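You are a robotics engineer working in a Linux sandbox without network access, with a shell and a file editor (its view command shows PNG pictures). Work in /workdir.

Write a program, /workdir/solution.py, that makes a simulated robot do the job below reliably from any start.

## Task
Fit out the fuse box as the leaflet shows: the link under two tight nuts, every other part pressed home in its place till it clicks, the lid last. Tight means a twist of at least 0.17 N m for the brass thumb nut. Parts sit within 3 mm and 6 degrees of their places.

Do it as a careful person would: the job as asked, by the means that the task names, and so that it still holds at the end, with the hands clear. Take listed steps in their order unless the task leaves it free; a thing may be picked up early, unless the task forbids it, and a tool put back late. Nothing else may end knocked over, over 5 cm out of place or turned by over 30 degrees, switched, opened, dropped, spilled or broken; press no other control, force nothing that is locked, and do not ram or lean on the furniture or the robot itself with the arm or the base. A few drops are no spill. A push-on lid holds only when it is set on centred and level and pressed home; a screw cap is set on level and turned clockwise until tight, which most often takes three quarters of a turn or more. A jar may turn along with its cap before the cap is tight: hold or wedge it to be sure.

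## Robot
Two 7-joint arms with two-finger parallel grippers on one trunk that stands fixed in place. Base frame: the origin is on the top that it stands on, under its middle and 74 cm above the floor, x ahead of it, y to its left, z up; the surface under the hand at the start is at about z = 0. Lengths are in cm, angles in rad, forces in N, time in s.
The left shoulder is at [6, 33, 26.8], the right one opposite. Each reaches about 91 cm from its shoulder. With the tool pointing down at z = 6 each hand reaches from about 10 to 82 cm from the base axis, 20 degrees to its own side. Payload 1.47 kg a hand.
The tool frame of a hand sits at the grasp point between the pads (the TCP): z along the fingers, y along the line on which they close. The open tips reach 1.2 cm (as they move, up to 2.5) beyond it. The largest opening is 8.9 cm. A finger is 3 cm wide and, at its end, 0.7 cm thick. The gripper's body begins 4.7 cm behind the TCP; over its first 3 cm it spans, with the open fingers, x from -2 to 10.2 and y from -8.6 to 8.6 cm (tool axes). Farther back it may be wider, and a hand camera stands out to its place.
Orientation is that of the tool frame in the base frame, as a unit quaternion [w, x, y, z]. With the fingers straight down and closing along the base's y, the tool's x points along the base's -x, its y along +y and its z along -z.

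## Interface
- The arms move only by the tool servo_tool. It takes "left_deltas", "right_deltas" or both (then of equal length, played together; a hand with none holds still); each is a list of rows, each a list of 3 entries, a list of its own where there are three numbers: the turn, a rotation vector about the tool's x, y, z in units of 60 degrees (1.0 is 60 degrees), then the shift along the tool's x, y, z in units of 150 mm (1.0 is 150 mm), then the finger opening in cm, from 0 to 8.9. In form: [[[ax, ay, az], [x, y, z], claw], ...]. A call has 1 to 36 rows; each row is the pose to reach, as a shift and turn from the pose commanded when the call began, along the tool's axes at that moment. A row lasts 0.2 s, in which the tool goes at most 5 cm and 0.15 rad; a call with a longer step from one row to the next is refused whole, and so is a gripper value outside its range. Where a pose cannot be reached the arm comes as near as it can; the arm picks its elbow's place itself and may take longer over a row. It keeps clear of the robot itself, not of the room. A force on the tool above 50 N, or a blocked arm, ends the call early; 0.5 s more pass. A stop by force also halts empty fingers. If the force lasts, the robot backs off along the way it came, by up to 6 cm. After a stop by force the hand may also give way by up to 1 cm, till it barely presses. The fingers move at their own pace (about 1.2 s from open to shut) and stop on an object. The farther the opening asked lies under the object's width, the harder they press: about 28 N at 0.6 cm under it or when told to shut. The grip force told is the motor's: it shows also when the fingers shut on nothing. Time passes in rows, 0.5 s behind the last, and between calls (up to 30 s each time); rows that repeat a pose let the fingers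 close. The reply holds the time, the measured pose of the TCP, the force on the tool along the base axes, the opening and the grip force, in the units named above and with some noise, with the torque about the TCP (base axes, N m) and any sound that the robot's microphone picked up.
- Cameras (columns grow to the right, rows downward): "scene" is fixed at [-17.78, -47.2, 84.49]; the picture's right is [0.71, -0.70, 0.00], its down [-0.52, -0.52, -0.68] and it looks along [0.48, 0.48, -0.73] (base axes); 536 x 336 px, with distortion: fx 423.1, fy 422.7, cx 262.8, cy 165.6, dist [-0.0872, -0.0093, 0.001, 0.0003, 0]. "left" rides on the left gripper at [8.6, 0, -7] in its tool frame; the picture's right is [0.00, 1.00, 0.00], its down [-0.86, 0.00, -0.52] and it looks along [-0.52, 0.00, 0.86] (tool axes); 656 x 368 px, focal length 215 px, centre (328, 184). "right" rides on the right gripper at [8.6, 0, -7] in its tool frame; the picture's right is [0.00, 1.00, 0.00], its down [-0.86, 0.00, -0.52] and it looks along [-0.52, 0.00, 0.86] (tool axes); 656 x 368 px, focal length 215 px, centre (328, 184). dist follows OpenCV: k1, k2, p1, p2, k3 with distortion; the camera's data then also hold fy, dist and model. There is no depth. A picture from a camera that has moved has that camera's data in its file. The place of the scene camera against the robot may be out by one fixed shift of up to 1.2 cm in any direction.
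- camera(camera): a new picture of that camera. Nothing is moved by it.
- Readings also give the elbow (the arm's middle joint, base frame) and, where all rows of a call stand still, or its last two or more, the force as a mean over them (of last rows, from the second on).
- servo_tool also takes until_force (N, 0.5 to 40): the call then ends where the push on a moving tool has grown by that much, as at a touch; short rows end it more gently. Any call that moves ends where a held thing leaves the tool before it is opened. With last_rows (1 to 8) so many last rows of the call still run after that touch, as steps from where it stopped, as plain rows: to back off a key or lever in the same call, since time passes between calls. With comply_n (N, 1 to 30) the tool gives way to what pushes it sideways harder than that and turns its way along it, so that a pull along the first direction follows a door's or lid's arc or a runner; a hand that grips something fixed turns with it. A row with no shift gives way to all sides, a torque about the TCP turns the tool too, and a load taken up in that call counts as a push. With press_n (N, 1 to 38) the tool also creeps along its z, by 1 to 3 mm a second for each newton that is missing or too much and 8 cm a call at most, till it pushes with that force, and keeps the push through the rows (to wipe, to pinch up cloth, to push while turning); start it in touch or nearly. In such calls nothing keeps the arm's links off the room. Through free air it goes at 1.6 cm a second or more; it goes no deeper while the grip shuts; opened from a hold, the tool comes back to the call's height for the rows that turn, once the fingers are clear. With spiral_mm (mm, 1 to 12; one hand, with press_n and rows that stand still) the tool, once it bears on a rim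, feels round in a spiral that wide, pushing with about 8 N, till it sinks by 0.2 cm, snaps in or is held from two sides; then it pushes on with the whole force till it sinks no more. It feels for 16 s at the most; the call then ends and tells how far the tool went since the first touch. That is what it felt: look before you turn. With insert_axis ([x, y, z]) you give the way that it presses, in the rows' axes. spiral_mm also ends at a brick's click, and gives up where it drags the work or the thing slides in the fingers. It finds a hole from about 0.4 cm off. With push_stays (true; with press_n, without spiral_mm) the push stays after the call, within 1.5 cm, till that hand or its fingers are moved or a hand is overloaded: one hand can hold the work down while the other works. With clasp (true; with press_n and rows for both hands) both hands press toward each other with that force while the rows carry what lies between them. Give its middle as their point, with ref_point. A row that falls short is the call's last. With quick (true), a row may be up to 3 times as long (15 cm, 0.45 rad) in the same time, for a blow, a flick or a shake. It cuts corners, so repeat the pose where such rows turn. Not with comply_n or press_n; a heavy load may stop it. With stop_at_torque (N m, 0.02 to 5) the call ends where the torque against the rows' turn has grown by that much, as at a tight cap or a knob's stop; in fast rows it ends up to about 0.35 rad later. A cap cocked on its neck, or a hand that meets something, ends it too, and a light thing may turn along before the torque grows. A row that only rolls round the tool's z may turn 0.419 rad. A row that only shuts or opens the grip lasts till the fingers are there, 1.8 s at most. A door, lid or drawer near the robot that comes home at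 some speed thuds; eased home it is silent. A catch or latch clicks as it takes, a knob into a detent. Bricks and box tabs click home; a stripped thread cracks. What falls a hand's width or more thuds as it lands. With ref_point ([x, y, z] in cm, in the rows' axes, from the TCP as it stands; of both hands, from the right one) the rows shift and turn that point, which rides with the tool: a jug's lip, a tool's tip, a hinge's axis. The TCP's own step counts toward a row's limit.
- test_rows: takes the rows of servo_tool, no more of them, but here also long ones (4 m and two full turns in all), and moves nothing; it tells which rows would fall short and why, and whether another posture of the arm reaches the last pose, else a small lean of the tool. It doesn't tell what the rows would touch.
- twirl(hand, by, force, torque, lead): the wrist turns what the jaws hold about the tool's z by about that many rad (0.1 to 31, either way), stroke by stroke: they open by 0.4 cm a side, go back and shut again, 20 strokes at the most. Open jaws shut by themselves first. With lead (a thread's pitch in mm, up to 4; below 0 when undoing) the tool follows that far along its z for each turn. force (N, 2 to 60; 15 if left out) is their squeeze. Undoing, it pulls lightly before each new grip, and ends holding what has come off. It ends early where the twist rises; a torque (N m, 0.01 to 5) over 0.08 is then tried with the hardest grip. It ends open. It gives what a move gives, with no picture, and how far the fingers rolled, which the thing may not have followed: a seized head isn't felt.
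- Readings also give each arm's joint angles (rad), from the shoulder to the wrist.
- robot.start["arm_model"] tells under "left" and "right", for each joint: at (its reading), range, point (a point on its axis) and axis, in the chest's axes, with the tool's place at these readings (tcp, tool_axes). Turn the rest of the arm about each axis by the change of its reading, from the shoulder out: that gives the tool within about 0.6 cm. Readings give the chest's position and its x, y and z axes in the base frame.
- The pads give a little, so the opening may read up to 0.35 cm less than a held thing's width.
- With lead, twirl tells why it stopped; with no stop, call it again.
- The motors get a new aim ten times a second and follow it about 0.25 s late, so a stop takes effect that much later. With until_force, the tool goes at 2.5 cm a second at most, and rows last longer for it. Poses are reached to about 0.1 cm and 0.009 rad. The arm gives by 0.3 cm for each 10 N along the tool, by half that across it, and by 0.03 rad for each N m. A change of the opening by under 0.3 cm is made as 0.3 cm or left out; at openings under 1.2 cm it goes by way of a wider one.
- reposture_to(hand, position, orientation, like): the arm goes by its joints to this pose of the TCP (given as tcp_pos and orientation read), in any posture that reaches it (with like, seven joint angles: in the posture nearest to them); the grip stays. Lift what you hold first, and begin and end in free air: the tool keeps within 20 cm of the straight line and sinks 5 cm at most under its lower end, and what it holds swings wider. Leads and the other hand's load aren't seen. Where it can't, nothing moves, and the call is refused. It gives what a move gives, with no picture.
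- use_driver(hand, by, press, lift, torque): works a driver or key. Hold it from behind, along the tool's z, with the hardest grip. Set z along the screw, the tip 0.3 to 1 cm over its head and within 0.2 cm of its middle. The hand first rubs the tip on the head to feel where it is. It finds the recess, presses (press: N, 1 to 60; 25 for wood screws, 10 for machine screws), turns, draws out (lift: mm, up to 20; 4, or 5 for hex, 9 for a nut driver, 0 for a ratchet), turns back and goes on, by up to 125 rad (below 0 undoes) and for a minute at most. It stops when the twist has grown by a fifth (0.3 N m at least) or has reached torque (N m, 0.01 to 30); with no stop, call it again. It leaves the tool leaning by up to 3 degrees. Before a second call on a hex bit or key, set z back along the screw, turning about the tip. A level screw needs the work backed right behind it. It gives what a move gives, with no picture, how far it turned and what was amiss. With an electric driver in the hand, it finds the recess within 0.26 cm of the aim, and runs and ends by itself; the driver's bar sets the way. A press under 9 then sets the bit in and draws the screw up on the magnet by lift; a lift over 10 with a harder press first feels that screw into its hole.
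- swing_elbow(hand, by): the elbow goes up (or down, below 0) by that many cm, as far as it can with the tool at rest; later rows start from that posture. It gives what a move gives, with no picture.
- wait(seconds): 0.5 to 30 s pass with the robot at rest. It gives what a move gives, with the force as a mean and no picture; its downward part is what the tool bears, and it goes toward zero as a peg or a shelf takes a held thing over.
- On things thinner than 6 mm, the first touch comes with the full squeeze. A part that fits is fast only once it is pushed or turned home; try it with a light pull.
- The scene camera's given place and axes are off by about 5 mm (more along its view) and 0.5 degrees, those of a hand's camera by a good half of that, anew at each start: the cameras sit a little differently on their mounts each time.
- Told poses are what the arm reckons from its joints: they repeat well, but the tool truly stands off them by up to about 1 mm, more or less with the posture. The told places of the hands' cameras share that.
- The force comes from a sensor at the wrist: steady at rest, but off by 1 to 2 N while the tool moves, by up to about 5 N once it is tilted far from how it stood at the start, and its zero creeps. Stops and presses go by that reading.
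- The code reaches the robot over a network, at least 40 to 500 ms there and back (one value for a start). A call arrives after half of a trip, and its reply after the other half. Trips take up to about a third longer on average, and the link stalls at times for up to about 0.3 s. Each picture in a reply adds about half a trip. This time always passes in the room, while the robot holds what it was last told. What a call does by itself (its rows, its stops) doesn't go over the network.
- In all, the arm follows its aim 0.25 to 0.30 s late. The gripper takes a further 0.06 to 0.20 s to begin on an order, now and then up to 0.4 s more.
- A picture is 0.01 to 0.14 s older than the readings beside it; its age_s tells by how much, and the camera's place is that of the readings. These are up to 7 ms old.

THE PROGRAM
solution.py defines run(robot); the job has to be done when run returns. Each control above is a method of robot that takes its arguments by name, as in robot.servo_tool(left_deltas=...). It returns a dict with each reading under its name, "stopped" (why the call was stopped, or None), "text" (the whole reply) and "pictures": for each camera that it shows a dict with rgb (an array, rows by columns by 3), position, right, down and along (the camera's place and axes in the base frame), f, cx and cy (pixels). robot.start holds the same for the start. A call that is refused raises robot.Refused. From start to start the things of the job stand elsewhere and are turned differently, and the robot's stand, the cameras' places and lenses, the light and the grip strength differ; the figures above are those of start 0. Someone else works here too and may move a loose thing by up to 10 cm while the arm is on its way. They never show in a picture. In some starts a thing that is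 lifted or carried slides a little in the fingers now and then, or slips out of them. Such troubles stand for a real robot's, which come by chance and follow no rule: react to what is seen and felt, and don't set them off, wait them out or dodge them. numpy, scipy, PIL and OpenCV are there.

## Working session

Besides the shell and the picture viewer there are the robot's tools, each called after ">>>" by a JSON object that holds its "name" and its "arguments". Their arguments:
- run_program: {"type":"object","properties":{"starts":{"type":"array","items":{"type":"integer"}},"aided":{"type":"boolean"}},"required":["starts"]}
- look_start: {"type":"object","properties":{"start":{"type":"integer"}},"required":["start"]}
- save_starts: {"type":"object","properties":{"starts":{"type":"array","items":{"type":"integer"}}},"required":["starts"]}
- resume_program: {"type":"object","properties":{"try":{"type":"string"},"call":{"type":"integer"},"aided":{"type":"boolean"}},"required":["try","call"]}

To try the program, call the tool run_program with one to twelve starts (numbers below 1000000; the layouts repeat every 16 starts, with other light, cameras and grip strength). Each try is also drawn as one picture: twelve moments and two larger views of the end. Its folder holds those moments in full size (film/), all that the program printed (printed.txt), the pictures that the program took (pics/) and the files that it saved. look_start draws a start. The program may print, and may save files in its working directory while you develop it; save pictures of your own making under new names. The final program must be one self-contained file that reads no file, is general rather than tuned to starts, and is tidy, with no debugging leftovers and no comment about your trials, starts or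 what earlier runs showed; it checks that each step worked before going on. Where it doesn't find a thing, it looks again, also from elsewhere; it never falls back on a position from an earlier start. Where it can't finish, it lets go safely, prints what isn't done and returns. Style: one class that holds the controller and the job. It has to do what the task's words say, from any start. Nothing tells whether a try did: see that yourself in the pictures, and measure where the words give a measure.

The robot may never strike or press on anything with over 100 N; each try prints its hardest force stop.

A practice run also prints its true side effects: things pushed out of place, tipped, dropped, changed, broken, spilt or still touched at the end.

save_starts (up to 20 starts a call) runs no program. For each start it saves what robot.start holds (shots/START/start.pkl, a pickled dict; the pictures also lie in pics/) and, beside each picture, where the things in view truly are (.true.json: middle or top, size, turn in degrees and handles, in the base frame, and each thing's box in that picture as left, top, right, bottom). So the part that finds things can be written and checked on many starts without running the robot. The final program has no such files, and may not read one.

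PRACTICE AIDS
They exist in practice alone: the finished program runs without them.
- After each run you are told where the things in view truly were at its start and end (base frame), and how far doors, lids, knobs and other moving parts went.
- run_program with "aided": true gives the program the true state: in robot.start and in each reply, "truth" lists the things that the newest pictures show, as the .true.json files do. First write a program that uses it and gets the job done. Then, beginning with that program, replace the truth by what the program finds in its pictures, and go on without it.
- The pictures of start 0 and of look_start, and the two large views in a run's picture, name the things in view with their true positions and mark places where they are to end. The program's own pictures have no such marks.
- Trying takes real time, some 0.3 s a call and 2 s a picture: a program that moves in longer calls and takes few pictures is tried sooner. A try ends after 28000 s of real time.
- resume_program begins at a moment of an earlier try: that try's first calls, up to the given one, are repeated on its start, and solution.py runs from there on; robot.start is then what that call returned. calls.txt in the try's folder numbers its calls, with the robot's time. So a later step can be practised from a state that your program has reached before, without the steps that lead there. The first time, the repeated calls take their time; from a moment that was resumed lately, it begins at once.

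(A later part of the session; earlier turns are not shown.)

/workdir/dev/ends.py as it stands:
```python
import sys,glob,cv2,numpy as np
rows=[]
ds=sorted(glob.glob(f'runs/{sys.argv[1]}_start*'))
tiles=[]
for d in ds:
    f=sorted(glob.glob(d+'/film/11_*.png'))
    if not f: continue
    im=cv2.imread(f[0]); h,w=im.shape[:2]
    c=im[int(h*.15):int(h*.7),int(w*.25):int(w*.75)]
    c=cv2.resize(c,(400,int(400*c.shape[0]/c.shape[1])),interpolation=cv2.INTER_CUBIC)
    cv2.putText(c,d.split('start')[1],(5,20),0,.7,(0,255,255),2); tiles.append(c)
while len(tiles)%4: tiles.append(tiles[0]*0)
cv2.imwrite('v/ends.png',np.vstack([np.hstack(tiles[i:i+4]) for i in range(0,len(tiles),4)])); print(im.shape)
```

>>> {"name": "run_program", "arguments": {"starts": [192,209,194,195,196,197,198,199]}}

```text
start 192: the program ran to its end; ended at 2422 s after 1114 calls; force stops 0; side effects: none; picture: runs/065_start192/film.png
truly, at the start (base frame, cm): copper link middle [18.3, 30.5, 0.8], turned -32.0 degrees; brass thumb nut middle [29.8, 21.4, 0.8], turned -161.0 degrees; brass thumb nut middle [26.3, 45.8, 0.8], turned -143.0 degrees; brown relay middle [36.9, -38.3, 1.4], turned -52.0 degrees; white relay middle [49.0, -8.0, 1.4], turned -95.0 degrees; round flasher middle [18.2, -20.5, 1.4], turned -172.0 degrees; black relay middle [53.7, -25.0, 1.4], turned -124.0 degrees; purple relay middle [51.0, 4.8, 1.4], turned -80.0 degrees; red fuse middle [37.5, -31.3, 0.5], turned 98.0 degrees; yellow fuse middle [15.6, -12.3, 0.5], turned -18.0 degrees; green fuse middle [20.5, -5.8, 0.5], turned -5.0 degrees; blue fuse middle [49.7, -15.7, 0.5], turned 91.0 degrees; orange fuse middle [17.8, 6.5, 0.5], turned -134.0 degrees; green fuse middle [44.9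, 1.6, 1.0], turned 0.0 degrees; orange fuse middle [19.8, -42.1, 0.5], turned 125.0 degrees; yellow fuse middle [13.6, -3.4, 0.5], turned -142.0 degrees
truly, at the end (base frame, cm): copper link middle [33.0, -4.4, 5.4], turned 90.0 degrees; brass thumb nut middle [35.4, -4.4, 5.6], turned 109.0 degrees; brass thumb nut middle [30.4, -4.4, 5.6], turned 78.0 degrees; brown relay middle [39.8, 11.0, 4.4], turned 90.0 degrees; white relay middle [39.8, 7.0, 4.4], turned 90.0 degrees; round flasher middle [39.7, 3.0, 4.5], turned -90.0 degrees; black relay middle [39.8, -1.0, 4.4], turned 90.0 degrees; purple relay middle [39.8, -5.0, 4.4], turned -90.0 degrees; red fuse middle [30.5, 2.2, 4.1], turned 90.0 degrees; yellow fuse middle [35.3, 9.4, 4.1], turned 90.0 degrees; green fuse middle [35.3, 7.0, 4.1], turned -90.0 degrees; blue fuse middle [35.3, 4.6, 4.1], turned -90.0 degrees; orange fuse middle [35.3, 2.2, 4.1], turned 90.0 degrees; green fuse middle [30.5, 11.8, 4.1], turned 90.0 degrees; orange fuse middle [30.5, 9.4, 4.1], turned 90.0 degrees; yellow fuse middle [30.5, 4.6, 4.1], turned -90.0 degrees
The nut has stopped a stroke at a twist of 0.22 N m.
The nut has stopped a stroke at a twist of 0.22 N m.
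All is fitted.

start 209: the program ran to its end; ended at 2797 s after 1289 calls; force stops 0; side effects: none; picture: runs/065_start209/film.png
truly, at the start (base frame, cm): copper link middle [3.9, 19.7, 0.8], turned -163.0 degrees; brown relay middle [32.5, -5.5, 2.0], turned -90.0 degrees; round flasher middle [4.8, -17.6, 1.4], turned 14.0 degrees; black relay middle [37.8, 8.8, 1.4], turned -41.0 degrees; purple relay middle [30.3, -36.7, 1.4], turned -45.0 degrees; red fuse middle [2.6, -9.0, 0.5], turned 88.0 degrees; yellow fuse middle [6.4, -23.4, 0.5], turned 78.0 degrees; green fuse middle [28.4, -10.5, 0.5], turned -34.0 degrees; blue fuse middle [48.2, -34.1, 0.5], turned -98.0 degrees; orange fuse middle [13.9, -0.4, 0.5], turned 118.0 degrees; green fuse middle [19.1, -32.5, 0.5], turned 136.0 degrees; orange fuse middle [42.7, -24.5, 0.5], turned -71.0 degrees; yellow fuse middle [11.4, -9.4, 0.5], turned 131.0 degrees; red fuse middle [36.6, 2.5, 0.5], turned -152.0 degrees; blue fuse middle [28.4, -22.0, 0.5], turned -174.0 degrees; fuse puller middle [18.4, -26.0, 2.7], turned -90.0 degrees
truly, at the end (base frame, cm): copper link middle [23.0, 0.6, 5.4], turned -90.0 degrees; brass thumb nut middle [20.4, 0.6, 5.6], turned 179.0 degrees; brass thumb nut middle [25.4, 0.6, 5.6], turned -150.0 degrees; brown relay middle [29.8, 16.0, 4.4], turned 90.0 degrees; white relay middle [29.8, 12.0, 4.4], turned -90.0 degrees; round flasher middle [29.7, 8.0, 4.5], turned -90.0 degrees; black relay middle [29.7, 4.0, 4.4], turned -90.0 degrees; purple relay middle [29.8, 0.0, 4.4], turned 90.0 degrees; red fuse middle [20.5, 7.2, 4.1], turned 90.0 degrees; yellow fuse middle [20.5, 9.6, 4.1], turned 90.0 degrees; green fuse middle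 [25.3, 12.0, 4.1], turned 90.0 degrees; blue fuse middle [25.3, 9.6, 4.1], turned -90.0 degrees; orange fuse middle [20.5, 14.4, 4.1], turned 90.0 degrees; green fuse middle [20.5, 16.8, 4.1], turned 90.0 degrees; orange fuse middle [25.3, 7.2, 4.1], turned -90.0 degrees; blue fuse middle [20.5, 4.8, 4.1], turned 90.0 degrees
The nut has stopped a stroke at a twist of 0.22 N m.
Setback: the nut isn't between the pads of the left hand.
The nut has stopped a stroke at a twist of 0.22 N m.
Setback: the flasher has left the left hand.
Setback: there is no clear way for the right arm.
All is fitted.

start 194: the program ran to its end; ended at 2360 s after 1086 calls; force stops 0; side effects: none; picture: runs/065_start194/film.png
truly, at the start (base frame, cm): copper link middle [41.3, 33.7, 0.8], turned -180.0 degrees; brass thumb nut middle [29.8, 28.8, 0.8], turned 61.0 degrees; brass thumb nut middle [24.8, 56.4, 0.8], turned -26.0 degrees; brown relay middle [41.3, 0.9, 2.2], turned 103.0 degrees; white relay middle [40.1, 25.3, 2.2], turned 88.0 degrees; round flasher middle [36.9, -34.4, 1.4], turned -93.0 degrees; black relay middle [50.2, 0.1, 1.4], turned -65.0 degrees; purple relay middle [20.3, -8.9, 1.4], turned -140.0 degrees; red fuse middle [17.0, -20.7, 0.5], turned 34.0 degrees; yellow fuse middle [50.3, -7.9, 0.5], turned 89.0 degrees; green fuse middle [35.7, -25.5, 0.5], turned -140.0 degrees; blue fuse middle [13.4, 2.6, 0.5], turned -84.0 degrees; orange fuse middle [47.9, -36.4, 0.5], turned -92.0 degrees; green fuse middle [48.6, 14.5, 0.5], turned -23.0 degrees; orange fuse middle [21.2, 4.5, 0.5], turned -56.0 degrees; yellow fuse middle [50.0, -13.4, 0.5], turned 74.0 degrees
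truly, at the end (base frame, cm): copper link middle [32.9, 5.6, 5.4], turned -90.0 degrees; brass thumb nut middle [30.4, 5.6, 5.6], turned 161.0 degrees; brass thumb nut middle [35.4, 5.6, 5.6], turned 69.0 degrees; brown relay middle [39.8, 21.0, 4.4], turned -90.0 degrees; white relay middle [39.8, 17.0, 4.4], turned -90.0 degrees; round flasher middle [39.7, 13.0, 4.5], turned 90.0 degrees; black relay middle [39.8, 9.0, 4.4], turned -90.0 degrees; purple relay middle [39.8, 5.0, 4.4], turned 90.0 degrees; red fuse middle [30.5, 12.2, 4.1], turned 90.0 degrees; yellow fuse middle [30.5, 14.6, 4.1], turned -90.0 degrees; green fuse middle [35.3, 17.0, 4.1], turned -90.0 degrees; blue fuse middle [35.3, 14.6, 4.1], turned -90.0 degrees; orange fuse middle [35.3, 12.2, 4.1], turned -90.0 degrees; green fuse middle [30.5, 21.8, 4.1], turned -90.0 degrees; orange fuse middle [30.5, 19.4, 4.1], turned 90.0 degrees; yellow fuse middle [35.3, 19.4, 4.1], turned -90.0 degrees
The nut has stopped a stroke at a twist of 0.22 N m.
The nut has stopped a stroke at a twist of 0.22 N m.
All is fitted.

start 195: the program ran to its end; ended at 2261 s after 1146 calls; force stops 0; side effects: none; picture: runs/065_start195/film.png
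truly, at the start (base frame, cm): copper link middle [14.5, 21.2, 0.8], turned -102.0 degrees; brass thumb nut middle [32.6, 33.0, 0.8], turned 77.0 degrees; brass thumb nut middle [14.2, 29.7, 0.8], turned -92.0 degrees; brown relay middle [33.6, -1.7, 1.4], turned 65.0 degrees; white relay middle [48.5, 15.7, 1.4], turned -51.0 degrees; round flasher middle [53.3, -24.3, 1.4], turned -72.0 degrees; black relay middle [22.8, -13.9, 1.4], turned 65.0 degrees; purple relay middle [57.3, -14.4, 1.4], turned -102.0 degrees; red fuse middle [38.8, -17.7, 0.5], turned -20.0 degrees; yellow fuse middle [29.2, -29.4, 0.5], turned -60.0 degrees; green fuse middle [8.5, -10.8, 0.5], turned 94.0 degrees; blue fuse middle [18.6, 3.8, 0.5], turned 114.0 degrees; orange fuse middle [38.2, -27.9, 0.5], turned -82.0 degrees; green fuse middle [25.3, 6.7, 1.0], turned 180.0 degrees; orange fuse middle [10.9, 4.8, 0.5], turned -7.0 degrees; yellow fuse middle [21.6, 25.5, 0.5], turned -76.0 degrees
truly, at the end (base frame, cm): copper link middle [33.0, 5.7, 5.4], turned -90.0 degrees; brass thumb nut middle [35.4, 5.6, 5.6], turned 150.0 degrees; brass thumb nut middle [30.4, 5.6, 5.6], turned -137.0 degrees; brown relay middle [39.8, 21.0, 4.4], turned -90.0 degrees; white relay middle [39.8, 17.0, 4.4], turned -90.0 degrees; round flasher middle [39.7, 13.0, 4.5], turned 90.0 degrees; black relay middle [39.8, 9.0, 4.4], turned 90.0 degrees; purple relay middle [39.8, 5.0, 4.4], turned 90.0 degrees; red fuse middle [30.5, 12.2, 4.1], turned -90.0 degrees; yellow fuse middle [35.3, 19.4, 4.1], turned 90.0 degrees; green fuse middle [30.4, 21.8, 4.1], turned -90.0 degrees; blue fuse middle [35.3, 14.6, 4.1], turned -90.0 degrees; orange fuse middle [35.3, 12.2, 4.1], turned -90.0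 degrees; green fuse middle [35.3, 17.0, 4.1], turned -90.0 degrees; orange fuse middle [30.5, 19.4, 4.1], turned 90.0 degrees; yellow fuse middle [30.5, 14.6, 4.1], turned 90.0 degrees
The nut has stopped a stroke at a twist of 0.22 N m.
The nut has stopped a stroke at a twist of 0.22 N m.
Setback: the orange fuse has left the left hand.
Setback: the yellow fuse has left the right hand.
All is fitted.

start 196: the program ran to its end; ended at 2439 s after 1190 calls; force stops 0; side effects: none; picture: runs/065_start196/film.png
truly, at the start (base frame, cm): copper link middle [14.1, -0.7, 0.8], turned -172.0 degrees; brass thumb nut middle [45.7, -1.8, 0.8], turned -125.0 degrees; brass thumb nut middle [17.8, -17.7, 0.8], turned 28.0 degrees; brown relay middle [7.2, -47.8, 1.4], turned -2.0 degrees; white relay middle [39.0, -61.1, 1.4], turned 53.0 degrees; round flasher middle [58.8, -59.2, 1.4], turned -64.0 degrees; black relay middle [39.1, -41.4, 1.4], turned 167.0 degrees; purple relay middle [48.4, -13.7, 1.4], turned 21.0 degrees; red fuse middle [20.4, -58.2, 0.5], turned -171.0 degrees; yellow fuse middle [33.0, -64.8, 0.5], turned 122.0 degrees; green fuse middle [31.4, -54.0, 0.5], turned -35.0 degrees; blue fuse middle [35.6, -29.0, 1.3], turned -174.0 degrees; orange fuse middle [26.9, -31.2, 0.5], turned 177.0 degrees; green fuse middle [47.2, -24.7, 0.5], turned 114.0 degrees; orange fuse middle [16.1, -37.5, 0.5], turned -142.0 degrees; yellow fuse middle [51.8, -41.7, 0.5], turned -95.0 degrees
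truly, at the end (base frame, cm): copper link middle [32.9, -24.4, 5.4], turned -90.0 degrees; brass thumb nut middle [35.4, -24.4, 5.6], turned -61.0 degrees; brass thumb nut middle [30.4, -24.4, 5.6], turned 93.0 degrees; brown relay middle [39.8, -9.0, 4.4], turned 90.0 degrees; white relay middle [39.8, -13.0, 4.4], turned 90.0 degrees; round flasher middle [39.7, -17.0, 4.5], turned 90.0 degrees; black relay middle [39.8, -21.0, 4.4], turned 90.0 degrees; purple relay middle [39.8, -25.0, 4.4], turned 90.0 degrees; red fuse middle [35.3, -8.2, 4.1], turned -90.0 degrees; yellow fuse middle [30.5, -15.4, 4.1], turned 90.0 degrees; green fuse middle [30.5, -8.2, 4.1], turned 90.0 degrees; blue fuse middle [30.5, -20.2, 4.1], turned 90.0 degrees; orange fuse middle [35.3, -17.8, 4.1], turned 90.0 degrees; green fuse middle [35.3, -13.0, 4.1], turned 90.0 degrees; orange fuse middle [30.5, -10.6, 4.1], turned 90.0 degrees; yellow fuse middle [35.3, -10.6, 4.1], turned -90.0 degrees
The nut has stopped a stroke at a twist of 0.22 N m.
The nut has stopped a stroke at a twist of 0.22 N m.
Setback: the brown relay isn't where it was seen.
All is fitted.

start 197: the program ran to its end; ended at 2646 s after 1184 calls; force stops 0; side effects: none; picture: runs/065_start197/film.png
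truly, at the start (base frame, cm): copper link middle [32.6, 27.4, 0.8], turned 87.0 degrees; brass thumb nut middle [21.4, 19.0, 0.8], turned 99.0 degrees; brass thumb nut middle [39.0, 20.1, 0.8], turned -133.0 degrees; brown relay middle [19.8, -16.6, 1.4], turned 121.0 degrees; white relay middle [35.7, -39.4, 1.4], turned 94.0 degrees; round flasher middle [41.9, -42.4, 1.4], turned -19.0 degrees; black relay middle [42.5, -12.4, 1.4], turned -98.0 degrees; purple relay middle [48.2, -9.9, 1.4], turned 145.0 degrees; yellow fuse middle [34.0, 15.6, 1.2], turned 90.0 degrees; green fuse middle [18.4, 9.4, 0.5], turned 74.0 degrees; blue fuse middle [57.1, -31.7, 0.5], turned -120.0 degrees; orange fuse middle [23.3, 8.6, 0.5], turned 94.0 degrees; green fuse middle [28.8, -13.4, 0.5], turned 39.0 degrees; orange fuse middle [20.9, -33.1, 0.5], turned -57.0 degrees; yellow fuse middle [24.8, 1.3, 0.8], turned 180.0 degrees; red fuse middle [35.7, -10.1, 1.1], turned -90.0 degrees
truly, at the end (base frame, cm): copper link middle [33.0, -4.4, 5.4], turned -89.0 degrees; brass thumb nut middle [30.4, -4.4, 5.6], turned -13.0 degrees; brass thumb nut middle [35.4, -4.4, 5.6], turned -150.0 degrees; brown relay middle [39.8, 11.0, 4.4], turned -90.0 degrees; white relay middle [39.8, 7.0, 4.4], turned 90.0 degrees; round flasher middle [39.7, 3.0, 4.5], turned 90.0 degrees; black relay middle [39.7, -1.0, 4.4], turned -90.0 degrees; purple relay middle [39.8, -5.0, 4.4], turned 90.0 degrees; red fuse middle [30.5, 2.2, 4.1], turned -90.0 degrees; yellow fuse middle [30.5, 4.6, 4.1], turned -90.0 degrees; green fuse middle [35.3, 7.0, 4.1], turned -90.0 degrees; blue fuse middle [30.5, -0.2, 4.1], turned -90.0 degrees; orange fuse middle [35.3, 2.2, 4.1], turned 90.0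 degrees; green fuse middle [30.5, 11.8, 4.1], turned -90.0 degrees; orange fuse middle [30.5, 9.4, 4.1], turned -90.0 degrees; yellow fuse middle [35.3, 9.4, 4.1], turned -90.0 degrees
The nut has stopped a stroke at a twist of 0.22 N m.
The nut has stopped a stroke at a twist of 0.22 N m.
Setback: the yellow fuse has left the left hand.
Setback: the left hand falls short of its place.
Setback: the red fuse has left the right hand.
Setback: the red fuse has left the right hand.
All is fitted.

start 198: the program ran to its end; ended at 2767 s after 1189 calls; force stops 0; side effects: none; picture: runs/065_start198/film.png
truly, at the start (base frame, cm): brass thumb nut middle [31.6, -8.9, 0.8], turned 60.0 degrees; brass thumb nut middle [22.5, -3.8, 0.8], turned 157.0 degrees; brown relay middle [44.7, -32.9, 2.0], turned 0.0 degrees; white relay middle [20.6, -31.3, 1.4], turned 2.0 degrees; round flasher middle [16.1, -49.9, 1.4], turned -95.0 degrees; black relay middle [39.6, -50.1, 1.4], turned 77.0 degrees; purple relay middle [47.9, -23.1, 1.4], turned -180.0 degrees; red fuse middle [30.1, -40.5, 0.9], turned -90.0 degrees; yellow fuse middle [25.8, -16.4, 1.3], turned -180.0 degrees; green fuse middle [15.1, -43.1, 0.5], turned -80.0 degrees; blue fuse middle [20.2, -19.2, 0.5], turned 17.0 degrees; orange fuse middle [35.1, -39.4, 1.3], turned -90.0 degrees; green fuse middle [15.0, -28.2, 0.5], turned 51.0 degrees; orange fuse middle [52.0, -53.4, 0.5], turned 124.0 degrees; yellow fuse middle [40.0, -71.6, 0.5], turned -10.0 degrees; red fuse middle [19.0, -36.8, 0.5], turned 145.0 degrees
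truly, at the end (base frame, cm): copper link middle [32.8, -34.4, 5.4], turned 90.0 degrees; brass thumb nut middle [35.4, -34.4, 5.6], turned 124.0 degrees; brass thumb nut middle [30.4, -34.4, 5.6], turned -127.0 degrees; brown relay middle [39.8, -19.0, 4.4], turned 90.0 degrees; white relay middle [39.8, -23.0, 4.4], turned 90.0 degrees; round flasher middle [39.7, -27.0, 4.5], turned 91.0 degrees; black relay middle [39.8, -31.0, 4.4], turned -90.0 degrees; purple relay middle [39.7, -35.0, 4.4], turned 90.0 degrees; red fuse middle [30.5, -27.8, 4.1], turned -90.0 degrees; yellow fuse middle [30.5, -25.4, 4.1], turned -90.0 degrees; green fuse middle [35.3, -23.0, 4.1], turned 90.0 degrees; blue fuse middle [30.5, -30.2, 4.1], turned 90.0 degrees; orange fuse middle [30.5, -20.6, 4.1], turned 90.0 degrees; green fuse middle [30.5, -18.2, 4.1], turned 90.0 degrees; orange fuse middle [35.3, -27.8, 4.1], turned -90.0 degrees; yellow fuse middle [35.3, -20.6, 4.1], turned -90.0 degrees
The nut has stopped a stroke at a twist of 0.22 N m.
The nut has stopped a stroke at a twist of 0.22 N m.
Setback: the red fuse isn't between the pads of the right hand.
All is fitted.

start 199: the program ran to its end; ended at 2481 s after 1089 calls; force stops 0; side effects: none; picture: runs/065_start199/film.png
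truly, at the start (base frame, cm): copper link middle [23.8, 11.5, 0.8], turned 169.0 degrees; brass thumb nut middle [14.1, 56.4, 0.8], turned -7.0 degrees; brass thumb nut middle [8.2, 47.3, 0.8], turned -143.0 degrees; white relay middle [48.8, 20.8, 1.4], turned 133.0 degrees; round flasher middle [54.0, -2.3, 1.4], turned 8.0 degrees; black relay middle [29.0, 9.3, 1.8], turned -92.0 degrees; purple relay middle [40.2, -12.5, 1.4], turned 93.0 degrees; red fuse middle [27.2, -18.0, 0.5], turned 169.0 degrees; green fuse middle [63.9, -11.8, 0.5], turned -52.0 degrees; blue fuse middle [35.7, 10.3, 1.3], turned -76.0 degrees; orange fuse middle [39.8, -21.3, 0.5], turned 40.0 degrees; green fuse middle [17.8, 1.8, 0.5], turned -81.0 degrees; orange fuse middle [14.3, 15.9, 0.5], turned -179.0 degrees; yellow fuse middle [38.3, -2.1, 0.5], turned -23.0 degrees; red fuse middle [31.2, 6.1, 0.5], turned 179.0 degrees; blue fuse middle [31.1, -24.6, 0.5], turned -39.0 degrees
truly, at the end (base frame, cm): copper link middle [32.9, 15.7, 5.4], turned -90.0 degrees; brass thumb nut middle [35.4, 15.6, 5.6], turned 39.0 degrees; brass thumb nut middle [30.4, 15.6, 5.6], turned -121.0 degrees; brown relay middle [39.8, 31.0, 4.4], turned 90.0 degrees; white relay middle [39.8, 27.0, 4.4], turned -90.0 degrees; round flasher middle [39.7, 23.0, 4.5], turned 92.0 degrees; black relay middle [39.8, 19.0, 4.4], turned -90.0 degrees; purple relay middle [39.8, 15.0, 4.4], turned 90.0 degrees; red fuse middle [35.3, 31.8, 4.1], turned -90.0 degrees; yellow fuse middle [30.5, 24.6, 4.1], turned 90.0 degrees; green fuse middle [35.3, 27.0, 4.1], turned -90.0 degrees; blue fuse middle [30.5, 19.8, 4.1], turned 90.0 degrees; orange fuse middle [35.3, 22.2, 4.1], turned -90.0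 degrees; green fuse middle [30.6, 31.8, 4.1], turned 90.0 degrees; orange fuse middle [30.5, 29.4, 4.1], turned 90.0 degrees; yellow fuse middle [35.3, 29.4, 4.1], turned -90.0 degrees
The nut has stopped a stroke at a twist of 0.22 N m.
The nut has stopped a stroke at a twist of 0.22 N m.
All is fitted.
```

```bash
cd /workdir && cmp solution.py dev/final_065.py && echo same && ./py dev/ends.py 065 && ls -la v/ends.png
```

```text
same
(400, 640, 3)
-rw-r--r-- 1 agent agent 1069392 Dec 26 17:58 v/ends.png
```

View /workdir/v/ends.png

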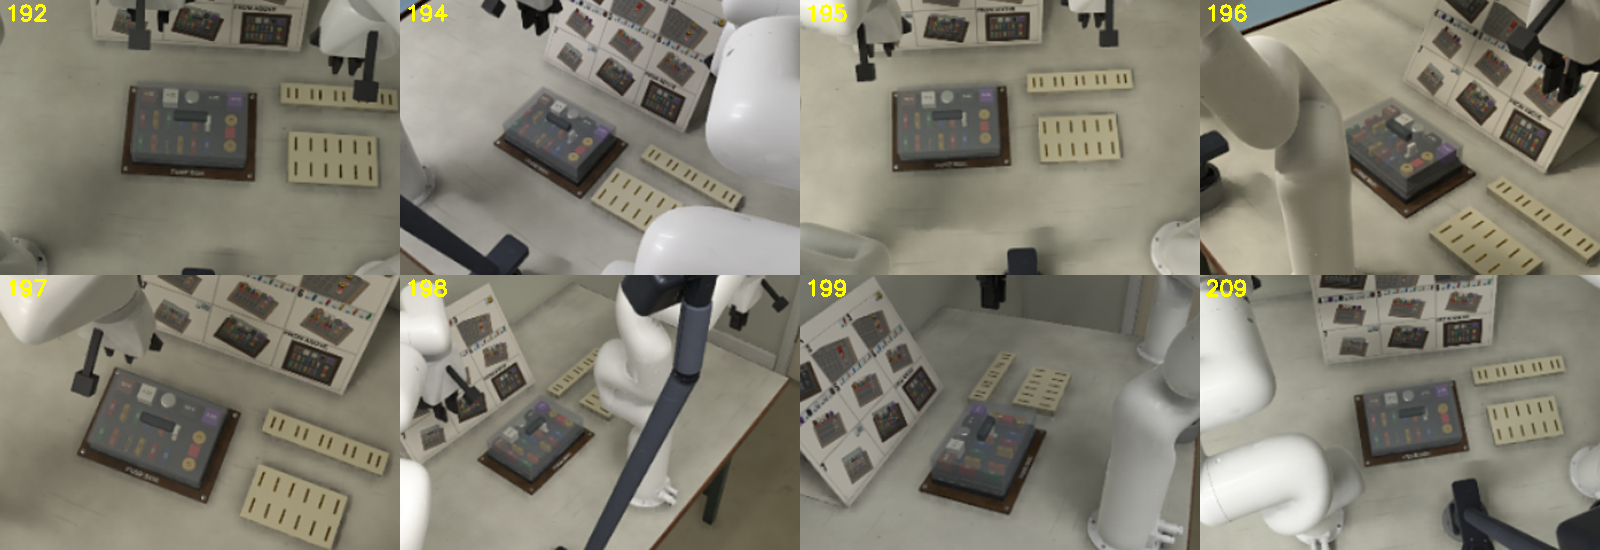

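>>> {"name": "run_program", "arguments": {"starts": [184,185,186,203,188,189,190,191]}}

```text
start 184: the program ran to its end; ended at 2561 s after 1192 calls; force stops 0; side effects: none; picture: runs/066_start184/film.png
truly, at the start (base frame, cm): copper link middle [27.4, 29.4, 0.8], turned 156.0 degrees; brass thumb nut middle [33.8, 24.7, 0.8], turned 70.0 degrees; brass thumb nut middle [18.5, 20.2, 0.8], turned 24.0 degrees; brown relay middle [37.5, -11.7, 1.4], turned 108.0 degrees; white relay middle [16.3, -35.0, 1.4], turned 159.0 degrees; round flasher middle [44.7, -23.2, 1.4], turned -68.0 degrees; black relay middle [15.0, -8.1, 1.4], turned 127.0 degrees; purple relay middle [5.6, -13.3, 1.4], turned 61.0 degrees; red fuse middle [34.8, -41.2, 0.5], turned -49.0 degrees; yellow fuse middle [43.5, -2.9, 0.5], turned -9.0 degrees; green fuse middle [9.7, 3.2, 0.5], turned -7.0 degrees; blue fuse middle [28.2, -39.4, 0.5], turned 130.0 degrees; orange fuse middle [32.9, -25.3, 0.5], turned -172.0 degrees; green fuse middle [43.9, 3.5, 0.5], turned -57.0 degrees; orange fuse middle [20.2, -3.2, 1.0], turned 180.0 degrees; yellow fuse middle [14.0, -16.1, 0.5], turned 107.0 degrees
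truly, at the end (base frame, cm): copper link middle [27.9, -4.3, 5.4], turned -90.0 degrees; brass thumb nut middle [30.4, -4.4, 5.6], turned -158.0 degrees; brass thumb nut middle [25.4, -4.4, 5.6], turned 88.0 degrees; brown relay middle [34.8, 11.0, 4.4], turned 90.0 degrees; white relay middle [34.7, 7.0, 4.4], turned -90.0 degrees; round flasher middle [34.7, 3.0, 4.5], turned 89.0 degrees; black relay middle [34.8, -1.0, 4.4], turned -90.0 degrees; purple relay middle [34.8, -5.0, 4.4], turned 90.0 degrees; yellow fuse middle [25.5, 4.6, 4.1], turned 90.0 degrees; green fuse middle [25.5, 11.8, 4.1], turned 90.0 degrees; blue fuse middle [25.5, -0.2, 4.1], turned 90.0 degrees; orange fuse middle [30.3, 2.2, 4.1], turned 90.0 degrees; orange fuse middle [25.5, 9.4, 4.1], turned 90.0 degrees; yellow fuse middle [30.3, 9.4, 4.1], turned 90.0 degrees; red fuse middle [25.5, 2.2, 4.1], turned 90.0 degrees; blue fuse middle [30.3, 4.6, 4.1], turned 90.0 degrees
The nut has stopped a stroke at a twist of 0.22 N m.
The nut has stopped a stroke at a twist of 0.22 N m.
Setback: the right hand can't grip the orange fuse.
All is fitted.

start 185: the program ran to its end; ended at 2316 s after 1164 calls; force stops 0; side effects: none; picture: runs/066_start185/film.png
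truly, at the start (base frame, cm): copper link middle [27.4, 53.5, 0.8], turned 110.0 degrees; brass thumb nut middle [18.6, 29.7, 0.8], turned 28.0 degrees; brass thumb nut middle [16.7, 19.8, 0.8], turned 75.0 degrees; brown relay middle [39.2, -20.6, 1.4], turned 93.0 degrees; white relay middle [53.9, -19.3, 1.4], turned -65.0 degrees; round flasher middle [46.7, 2.5, 1.4], turned 52.0 degrees; black relay middle [48.1, 17.2, 1.4], turned 81.0 degrees; purple relay middle [42.4, -5.8, 1.8], turned -90.0 degrees; red fuse middle [35.4, -4.1, 1.3], turned -100.0 degrees; yellow fuse middle [36.9, -9.5, 0.5], turned 136.0 degrees; green fuse middle [31.4, -8.2, 0.5], turned 95.0 degrees; blue fuse middle [56.7, -27.0, 0.5], turned 50.0 degrees; orange fuse middle [8.2, -12.0, 0.5], turned 96.0 degrees; green fuse middle [17.9, 0.6, 0.5], turned 70.0 degrees; orange fuse middle [24.9, -33.6, 0.5], turned 118.0 degrees; yellow fuse middle [40.2, -36.4, 0.5], turned 84.0 degrees
truly, at the end (base frame, cm): copper link middle [32.8, 0.7, 5.4], turned -90.0 degrees; brass thumb nut middle [30.4, 0.6, 5.6], turned 168.0 degrees; brass thumb nut middle [35.4, 0.6, 5.6], turned -140.0 degrees; brown relay middle [39.8, 16.0, 4.4], turned 90.0 degrees; white relay middle [39.8, 12.0, 4.4], turned 90.0 degrees; round flasher middle [39.7, 8.0, 4.5], turned -91.0 degrees; black relay middle [39.8, 4.0, 4.4], turned -90.0 degrees; purple relay middle [39.8, 0.0, 4.4], turned -90.0 degrees; red fuse middle [30.5, 7.2, 4.1], turned -90.0 degrees; yellow fuse middle [30.5, 9.6, 4.1], turned -90.0 degrees; green fuse middle [30.5, 16.8, 4.1], turned -90.0 degrees; blue fuse middle [35.3, 9.6, 4.1], turned -90.0 degrees; orange fuse middle [30.5, 14.4, 4.1], turned -90.0 degrees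; green fuse middle [35.3, 12.0, 4.1], turned -90.0 degrees; orange fuse middle [35.3, 7.2, 4.1], turned -90.0 degrees; yellow fuse middle [35.3, 14.4, 4.1], turned -90.0 degrees
The nut has stopped a stroke at a twist of 0.22 N m.
The nut has stopped a stroke at a twist of 0.22 N m.
All is fitted.

start 186: the program ran to its end; ended at 2362 s after 1005 calls; force stops 0; side effects: none; picture: runs/066_start186/film.png
truly, at the start (base frame, cm): copper link middle [19.5, 24.8, 0.8], turned 60.0 degrees; brass thumb nut middle [46.1, 26.1, 0.8], turned 113.0 degrees; brown relay middle [26.1, -28.6, 1.4], turned 84.0 degrees; white relay middle [58.0, -21.6, 1.4], turned 156.0 degrees; round flasher middle [43.9, -24.7, 2.7], turned -90.0 degrees; black relay middle [12.0, -1.9, 1.4], turned -44.0 degrees; purple relay middle [48.8, -32.5, 1.4], turned 138.0 degrees; red fuse middle [33.2, 0.0, 1.1], turned -90.0 degrees; yellow fuse middle [50.7, -12.2, 0.5], turned 160.0 degrees; green fuse middle [40.6, -33.1, 0.5], turned 53.0 degrees; blue fuse middle [50.2, -21.5, 0.5], turned -84.0 degrees; orange fuse middle [14.7, -20.9, 0.5], turned 51.0 degrees; green fuse middle [18.7, -12.5, 0.5], turned -114.0 degrees; orange fuse middle [50.3, 2.0, 0.5], turned -112.0 degrees; yellow fuse middle [31.4, -27.2, 0.5], turned -174.0 degrees; red fuse middle [38.2, -22.4, 0.5], turned 40.0 degrees
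truly, at the end (base frame, cm): copper link middle [32.9, 5.6, 5.4], turned 90.0 degrees; brass thumb nut middle [30.4, 5.6, 5.6], turned 81.0 degrees; brass thumb nut middle [35.4, 5.6, 5.6], turned 71.0 degrees; brown relay middle [39.8, 21.0, 4.4], turned -90.0 degrees; white relay middle [39.8, 17.0, 4.4], turned 90.0 degrees; round flasher middle [39.7, 13.0, 4.5], turned 90.0 degrees; black relay middle [39.8, 9.0, 4.4], turned -90.0 degrees; purple relay middle [39.8, 5.0, 4.4], turned 90.0 degrees; red fuse middle [30.5, 12.2, 4.1], turned -90.0 degrees; yellow fuse middle [35.3, 19.4, 4.1], turned -90.0 degrees; green fuse middle [35.3, 17.0, 4.1], turned -90.0 degrees; blue fuse middle [35.3, 14.6, 4.1], turned -90.0 degrees; orange fuse middle [30.4, 19.4, 4.1], turned -90.0 degrees; green fuse middle [30.5, 21.8, 4.1], turned 90.0 degrees; orange fuse middle [35.3, 12.2, 4.1], turned 90.0 degrees; yellow fuse middle [30.5, 14.6, 4.1], turned 90.0 degrees
The nut has stopped a stroke at a twist of 0.22 N m.
The nut has stopped a stroke at a twist of 0.22 N m.
All is fitted.

start 203: the program ran to its end; ended at 2253 s after 1137 calls; force stops 0; side effects: none; picture: runs/066_start203/film.png
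truly, at the start (base frame, cm): copper link middle [26.0, 16.0, 0.8], turned 62.0 degrees; brass thumb nut middle [8.9, 23.9, 0.8], turned 76.0 degrees; brass thumb nut middle [19.4, 37.3, 0.8], turned -61.0 degrees; brown relay middle [48.0, -16.3, 1.4], turned -158.0 degrees; white relay middle [25.9, -17.7, 1.4], turned -99.0 degrees; round flasher middle [43.4, -50.2, 1.4], turned 71.0 degrees; black relay middle [17.7, -28.5, 1.4], turned 59.0 degrees; purple relay middle [19.5, -10.4, 1.4], turned -52.0 degrees; red fuse middle [16.7, -21.5, 0.5], turned -53.0 degrees; yellow fuse middle [13.1, -8.4, 0.5], turned 150.0 degrees; green fuse middle [16.3, 5.1, 0.5], turned 112.0 degrees; blue fuse middle [51.5, -34.6, 0.5], turned -6.0 degrees; orange fuse middle [10.4, -20.8, 0.5], turned 116.0 degrees; green fuse middle [33.1, -16.7, 0.5], turned -90.0 degrees; orange fuse middle [38.5, -18.5, 0.5], turned -61.0 degrees; yellow fuse middle [44.9, -0.4, 1.0], turned 0.0 degrees
truly, at the end (base frame, cm): copper link middle [32.9, -9.5, 5.4], turned -90.0 degrees; brass thumb nut middle [35.4, -9.4, 5.6], turned 88.0 degrees; brass thumb nut middle [30.4, -9.4, 5.6], turned 32.0 degrees; brown relay middle [39.7, 6.0, 4.4], turned -90.0 degrees; white relay middle [39.7, 2.0, 4.4], turned 90.0 degrees; round flasher middle [39.7, -2.0, 4.5], turned -89.0 degrees; black relay middle [39.7, -6.1, 4.4], turned 90.0 degrees; purple relay middle [39.7, -10.0, 4.4], turned -90.0 degrees; red fuse middle [35.3, 6.8, 4.1], turned -90.0 degrees; yellow fuse middle [35.3, 4.4, 4.1], turned -90.0 degrees; green fuse middle [30.5, 6.8, 4.1], turned -90.0 degrees; blue fuse middle [35.3, -0.4, 4.1], turned -90.0 degrees; orange fuse middle [30.5, 4.4, 4.1], turned -90.0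 degrees; green fuse middle [35.3, 2.0, 4.1], turned -90.0 degrees; orange fuse middle [35.3, -2.8, 4.1], turned -90.0 degrees; yellow fuse middle [30.5, -0.4, 4.1], turned 90.0 degrees
The nut has stopped a stroke at a twist of 0.22 N m.
The nut has stopped a stroke at a twist of 0.22 N m.
All is fitted.

start 188: the program ran to its end; ended at 2271 s after 1092 calls; force stops 0; side effects: none; picture: runs/066_start188/film.png
truly, at the start (base frame, cm): copper link middle [16.8, 11.4, 0.8], turned -2.0 degrees; brass thumb nut middle [33.1, 38.7, 0.8], turned 14.0 degrees; brass thumb nut middle [26.1, 47.2, 0.8], turned 57.0 degrees; brown relay middle [59.0, -25.0, 1.4], turned -138.0 degrees; white relay middle [52.8, -17.3, 1.4], turned 138.0 degrees; round flasher middle [36.5, -4.2, 1.4], turned 40.0 degrees; black relay middle [47.7, 0.8, 1.4], turned 88.0 degrees; purple relay middle [35.5, -28.4, 1.4], turned 91.0 degrees; red fuse middle [15.1, -14.4, 0.5], turned -147.0 degrees; yellow fuse middle [15.3, -6.1, 0.5], turned -140.0 degrees; green fuse middle [31.5, -1.9, 0.5], turned 42.0 degrees; blue fuse middle [48.5, -31.2, 0.5], turned -70.0 degrees; orange fuse middle [12.3, 1.7, 0.5], turned 132.0 degrees; green fuse middle [38.0, -20.4, 0.5], turned -60.0 degrees; orange fuse middle [20.0, -29.9, 0.5], turned 64.0 degrees; yellow fuse middle [15.0, 19.0, 0.5], turned 80.0 degrees
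truly, at the end (base frame, cm): copper link middle [32.8, 5.6, 5.4], turned -90.0 degrees; brass thumb nut middle [35.4, 5.6, 5.6], turned 12.0 degrees; brass thumb nut middle [30.4, 5.6, 5.6], turned 176.0 degrees; brown relay middle [39.8, 21.0, 4.4], turned 90.0 degrees; white relay middle [39.8, 17.0, 4.4], turned 90.0 degrees; round flasher middle [39.7, 13.0, 4.5], turned -91.0 degrees; black relay middle [39.8, 9.0, 4.4], turned -90.0 degrees; purple relay middle [39.8, 5.0, 4.4], turned 90.0 degrees; red fuse middle [30.5, 12.2, 4.1], turned 90.0 degrees; yellow fuse middle [35.3, 19.4, 4.1], turned -90.0 degrees; green fuse middle [30.5, 21.8, 4.1], turned -90.0 degrees; blue fuse middle [35.3, 14.6, 4.1], turned -90.0 degrees; orange fuse middle [35.3, 12.2, 4.1], turned 90.0 degrees; green fuse middle [35.3, 17.0, 4.1], turned -90.0 degrees; orange fuse middle [30.4, 19.4, 4.1], turned -90.0 degrees; yellow fuse middle [30.5, 14.6, 4.1], turned -90.0 degrees
The nut has stopped a stroke at a twist of 0.22 N m.
The nut has stopped a stroke at a twist of 0.22 N m.
Setback: the flasher sits turned in the left hand.
All is fitted.

start 189: the program ran to its end; ended at 2443 s after 1116 calls; force stops 0; side effects: none; picture: runs/066_start189/film.png
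truly, at the start (base frame, cm): copper link middle [19.4, 11.6, 0.8], turned 109.0 degrees; brass thumb nut middle [21.4, 17.9, 0.8], turned -158.0 degrees; brass thumb nut middle [38.5, 25.2, 0.8], turned 128.0 degrees; brown relay middle [45.4, 5.2, 1.8], turned 34.0 degrees; white relay middle [47.8, -5.4, 1.4], turned -85.0 degrees; round flasher middle [31.1, -32.5, 1.4], turned 115.0 degrees; black relay middle [45.1, 12.7, 1.8], turned 0.0 degrees; purple relay middle [10.8, -15.4, 1.4], turned 168.0 degrees; red fuse middle [17.5, 1.0, 0.5], turned -128.0 degrees; yellow fuse middle [20.1, -9.2, 0.5], turned 122.0 degrees; green fuse middle [60.9, -22.6, 0.5], turned -172.0 degrees; blue fuse middle [53.7, -32.3, 0.5], turned 45.0 degrees; orange fuse middle [11.9, -9.3, 0.5], turned -177.0 degrees; green fuse middle [22.2, -33.6, 0.5], turned -25.0 degrees; orange fuse middle [35.9, -38.8, 0.5], turned 98.0 degrees; yellow fuse middle [24.2, -17.7, 0.5], turned 158.0 degrees
truly, at the end (base frame, cm): copper link middle [33.0, 0.7, 5.4], turned 90.0 degrees; brass thumb nut middle [30.4, 0.6, 5.6], turned -82.0 degrees; brass thumb nut middle [35.4, 0.6, 5.6], turned -180.0 degrees; brown relay middle [39.8, 16.0, 4.4], turned -90.0 degrees; white relay middle [39.8, 12.0, 4.4], turned 90.0 degrees; round flasher middle [39.7, 8.0, 4.5], turned 91.0 degrees; black relay middle [39.8, 4.0, 4.4], turned -90.0 degrees; purple relay middle [39.8, 0.0, 4.4], turned -90.0 degrees; red fuse middle [30.5, 7.2, 4.1], turned 90.0 degrees; yellow fuse middle [35.3, 14.4, 4.1], turned -90.0 degrees; green fuse middle [30.5, 16.8, 4.1], turned 90.0 degrees; blue fuse middle [35.3, 9.6, 4.1], turned -90.0 degrees; orange fuse middle [30.5, 14.4, 4.1], turned -90.0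 degrees; green fuse middle [35.3, 12.0, 4.1], turned 90.0 degrees; orange fuse middle [35.3, 7.2, 4.1], turned -90.0 degrees; yellow fuse middle [30.5, 9.6, 4.1], turned 90.0 degrees
Setback: the link has left the right hand.
The nut has stopped a stroke at a twist of 0.22 N m.
The nut has stopped a stroke at a twist of 0.22 N m.
Setback: the orange fuse has left the right hand.
Setback: the orange fuse has left the right hand.
All is fitted.

start 190: the program ran to its end; ended at 2241 s after 1100 calls; force stops 0; side effects: none; picture: runs/066_start190/film.png
truly, at the start (base frame, cm): copper link middle [21.2, 51.5, 0.8], turned -149.0 degrees; brass thumb nut middle [48.2, 20.6, 0.8], turned 4.0 degrees; brass thumb nut middle [19.9, 16.8, 0.8], turned -56.0 degrees; brown relay middle [46.6, 7.4, 1.4], turned 73.0 degrees; round flasher middle [40.1, -7.8, 1.4], turned -21.0 degrees; black relay middle [54.4, -15.4, 1.4], turned 155.0 degrees; purple relay middle [15.4, -13.6, 1.4], turned -11.0 degrees; red fuse middle [20.0, -6.3, 0.5], turned -159.0 degrees; yellow fuse middle [25.4, -1.6, 0.5], turned 93.0 degrees; green fuse middle [50.9, -6.1, 0.5], turned -136.0 degrees; blue fuse middle [26.1, 9.5, 1.3], turned -177.0 degrees; orange fuse middle [31.1, -29.2, 0.5], turned -133.0 degrees; green fuse middle [29.5, -2.9, 0.5], turned -32.0 degrees; yellow fuse middle [15.4, 9.1, 0.5], turned 144.0 degrees; red fuse middle [41.9, -33.9, 0.5], turned 150.0 degrees; blue fuse middle [19.4, 1.3, 0.5], turned -50.0 degrees
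truly, at the end (base frame, cm): copper link middle [32.9, 5.7, 5.4], turned -90.0 degrees; brass thumb nut middle [35.4, 5.6, 5.6], turned 161.0 degrees; brass thumb nut middle [30.4, 5.6, 5.6], turned -156.0 degrees; brown relay middle [39.8, 21.0, 4.4], turned -90.0 degrees; white relay middle [39.8, 17.0, 4.4], turned 90.0 degrees; round flasher middle [39.7, 13.0, 4.5], turned -90.0 degrees; black relay middle [39.8, 9.0, 4.4], turned 90.0 degrees; purple relay middle [39.8, 5.0, 4.4], turned -90.0 degrees; red fuse middle [30.5, 12.2, 4.1], turned -90.0 degrees; yellow fuse middle [30.5, 14.6, 4.1], turned 90.0 degrees; green fuse middle [35.3, 17.0, 4.1], turned -90.0 degrees; blue fuse middle [30.5, 9.8, 4.1], turned -90.0 degrees; orange fuse middle [35.3, 12.2, 4.1], turned 90.0 degrees; green fuse middle [30.5, 21.8, 4.1], turned 90.0 degrees; orange fuse middle [30.5, 19.4, 4.1], turned 90.0 degrees; yellow fuse middle [35.4, 19.4, 4.1], turned 90.0 degrees
The nut has stopped a stroke at a twist of 0.22 N m.
The nut has stopped a stroke at a twist of 0.22 N m.
Setback: the right hand can't grip the flasher.
Setback: the right hand has met something.
All is fitted.

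start 191: the program ran to its end; ended at 2736 s after 1139 calls; force stops 0; side effects: none; picture: runs/066_start191/film.png
truly, at the start (base frame, cm): copper link middle [5.9, 18.3, 0.8], turned -46.0 degrees; brass thumb nut middle [21.9, 27.9, 0.8], turned -71.0 degrees; brown relay middle [48.8, 10.9, 1.4], turned -145.0 degrees; white relay middle [48.4, 18.8, 1.4], turned 89.0 degrees; round flasher middle [12.5, -6.3, 1.4], turned 113.0 degrees; black relay middle [38.9, -10.1, 1.4], turned 171.0 degrees; purple relay middle [49.8, -1.2, 1.4], turned -116.0 degrees; red fuse middle [53.7, -21.3, 0.5], turned 178.0 degrees; yellow fuse middle [39.0, -21.0, 0.5], turned 175.0 degrees; green fuse middle [24.9, 9.7, 1.0], turned -180.0 degrees; blue fuse middle [49.3, -30.8, 0.5], turned -121.0 degrees; orange fuse middle [39.7, -31.1, 0.5], turned -133.0 degrees; green fuse middle [29.1, 0.2, 1.3], turned -80.0 degrees; orange fuse middle [36.8, -1.9, 0.5], turned 40.0 degrees; yellow fuse middle [25.5, -34.3, 0.5], turned 61.0 degrees; red fuse middle [16.6, -16.5, 0.5], turned 122.0 degrees
truly, at the end (base frame, cm): copper link middle [32.9, 5.6, 5.4], turned 90.0 degrees; brass thumb nut middle [30.4, 5.6, 5.6], turned -17.0 degrees; brass thumb nut middle [35.4, 5.6, 5.6], turned 99.0 degrees; brown relay middle [39.8, 21.0, 4.4], turned -90.0 degrees; white relay middle [39.8, 17.0, 4.4], turned -90.0 degrees; round flasher middle [39.7, 13.0, 4.5], turned -90.0 degrees; black relay middle [39.8, 9.0, 4.4], turned 90.0 degrees; purple relay middle [39.8, 5.0, 4.4], turned 90.0 degrees; red fuse middle [35.3, 21.8, 4.1], turned -90.0 degrees; yellow fuse middle [35.3, 19.4, 4.1], turned -90.0 degrees; green fuse middle [35.3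, 17.0, 4.1], turned -90.0 degrees; blue fuse middle [35.3, 14.6, 4.1], turned -90.0 degrees; orange fuse middle [35.3, 12.2, 4.1], turned -90.0 degrees; green fuse middle [30.5, 21.8, 4.1], turned -90.0 degrees; orange fuse middle [30.5, 19.4, 4.1], turned -90.0 degrees; yellow fuse middle [30.5, 14.6, 4.1], turned -90.0 degrees
The nut has stopped a stroke at a twist of 0.22 N m.
The nut has stopped a stroke at a twist of 0.22 N m.
Setback: the black relay has left the right hand.
Setback: the blue fuse isn't where it was seen.
Setback: the lid has left the left hand.
All is fitted.
```

```bash
cd /workdir && ./py dev/ends.py 066 && cmp solution.py dev/final_065.py && echo same && wc solution.py
```

```text
(400, 640, 3)
same
  2383  14524 119725 solution.py
```

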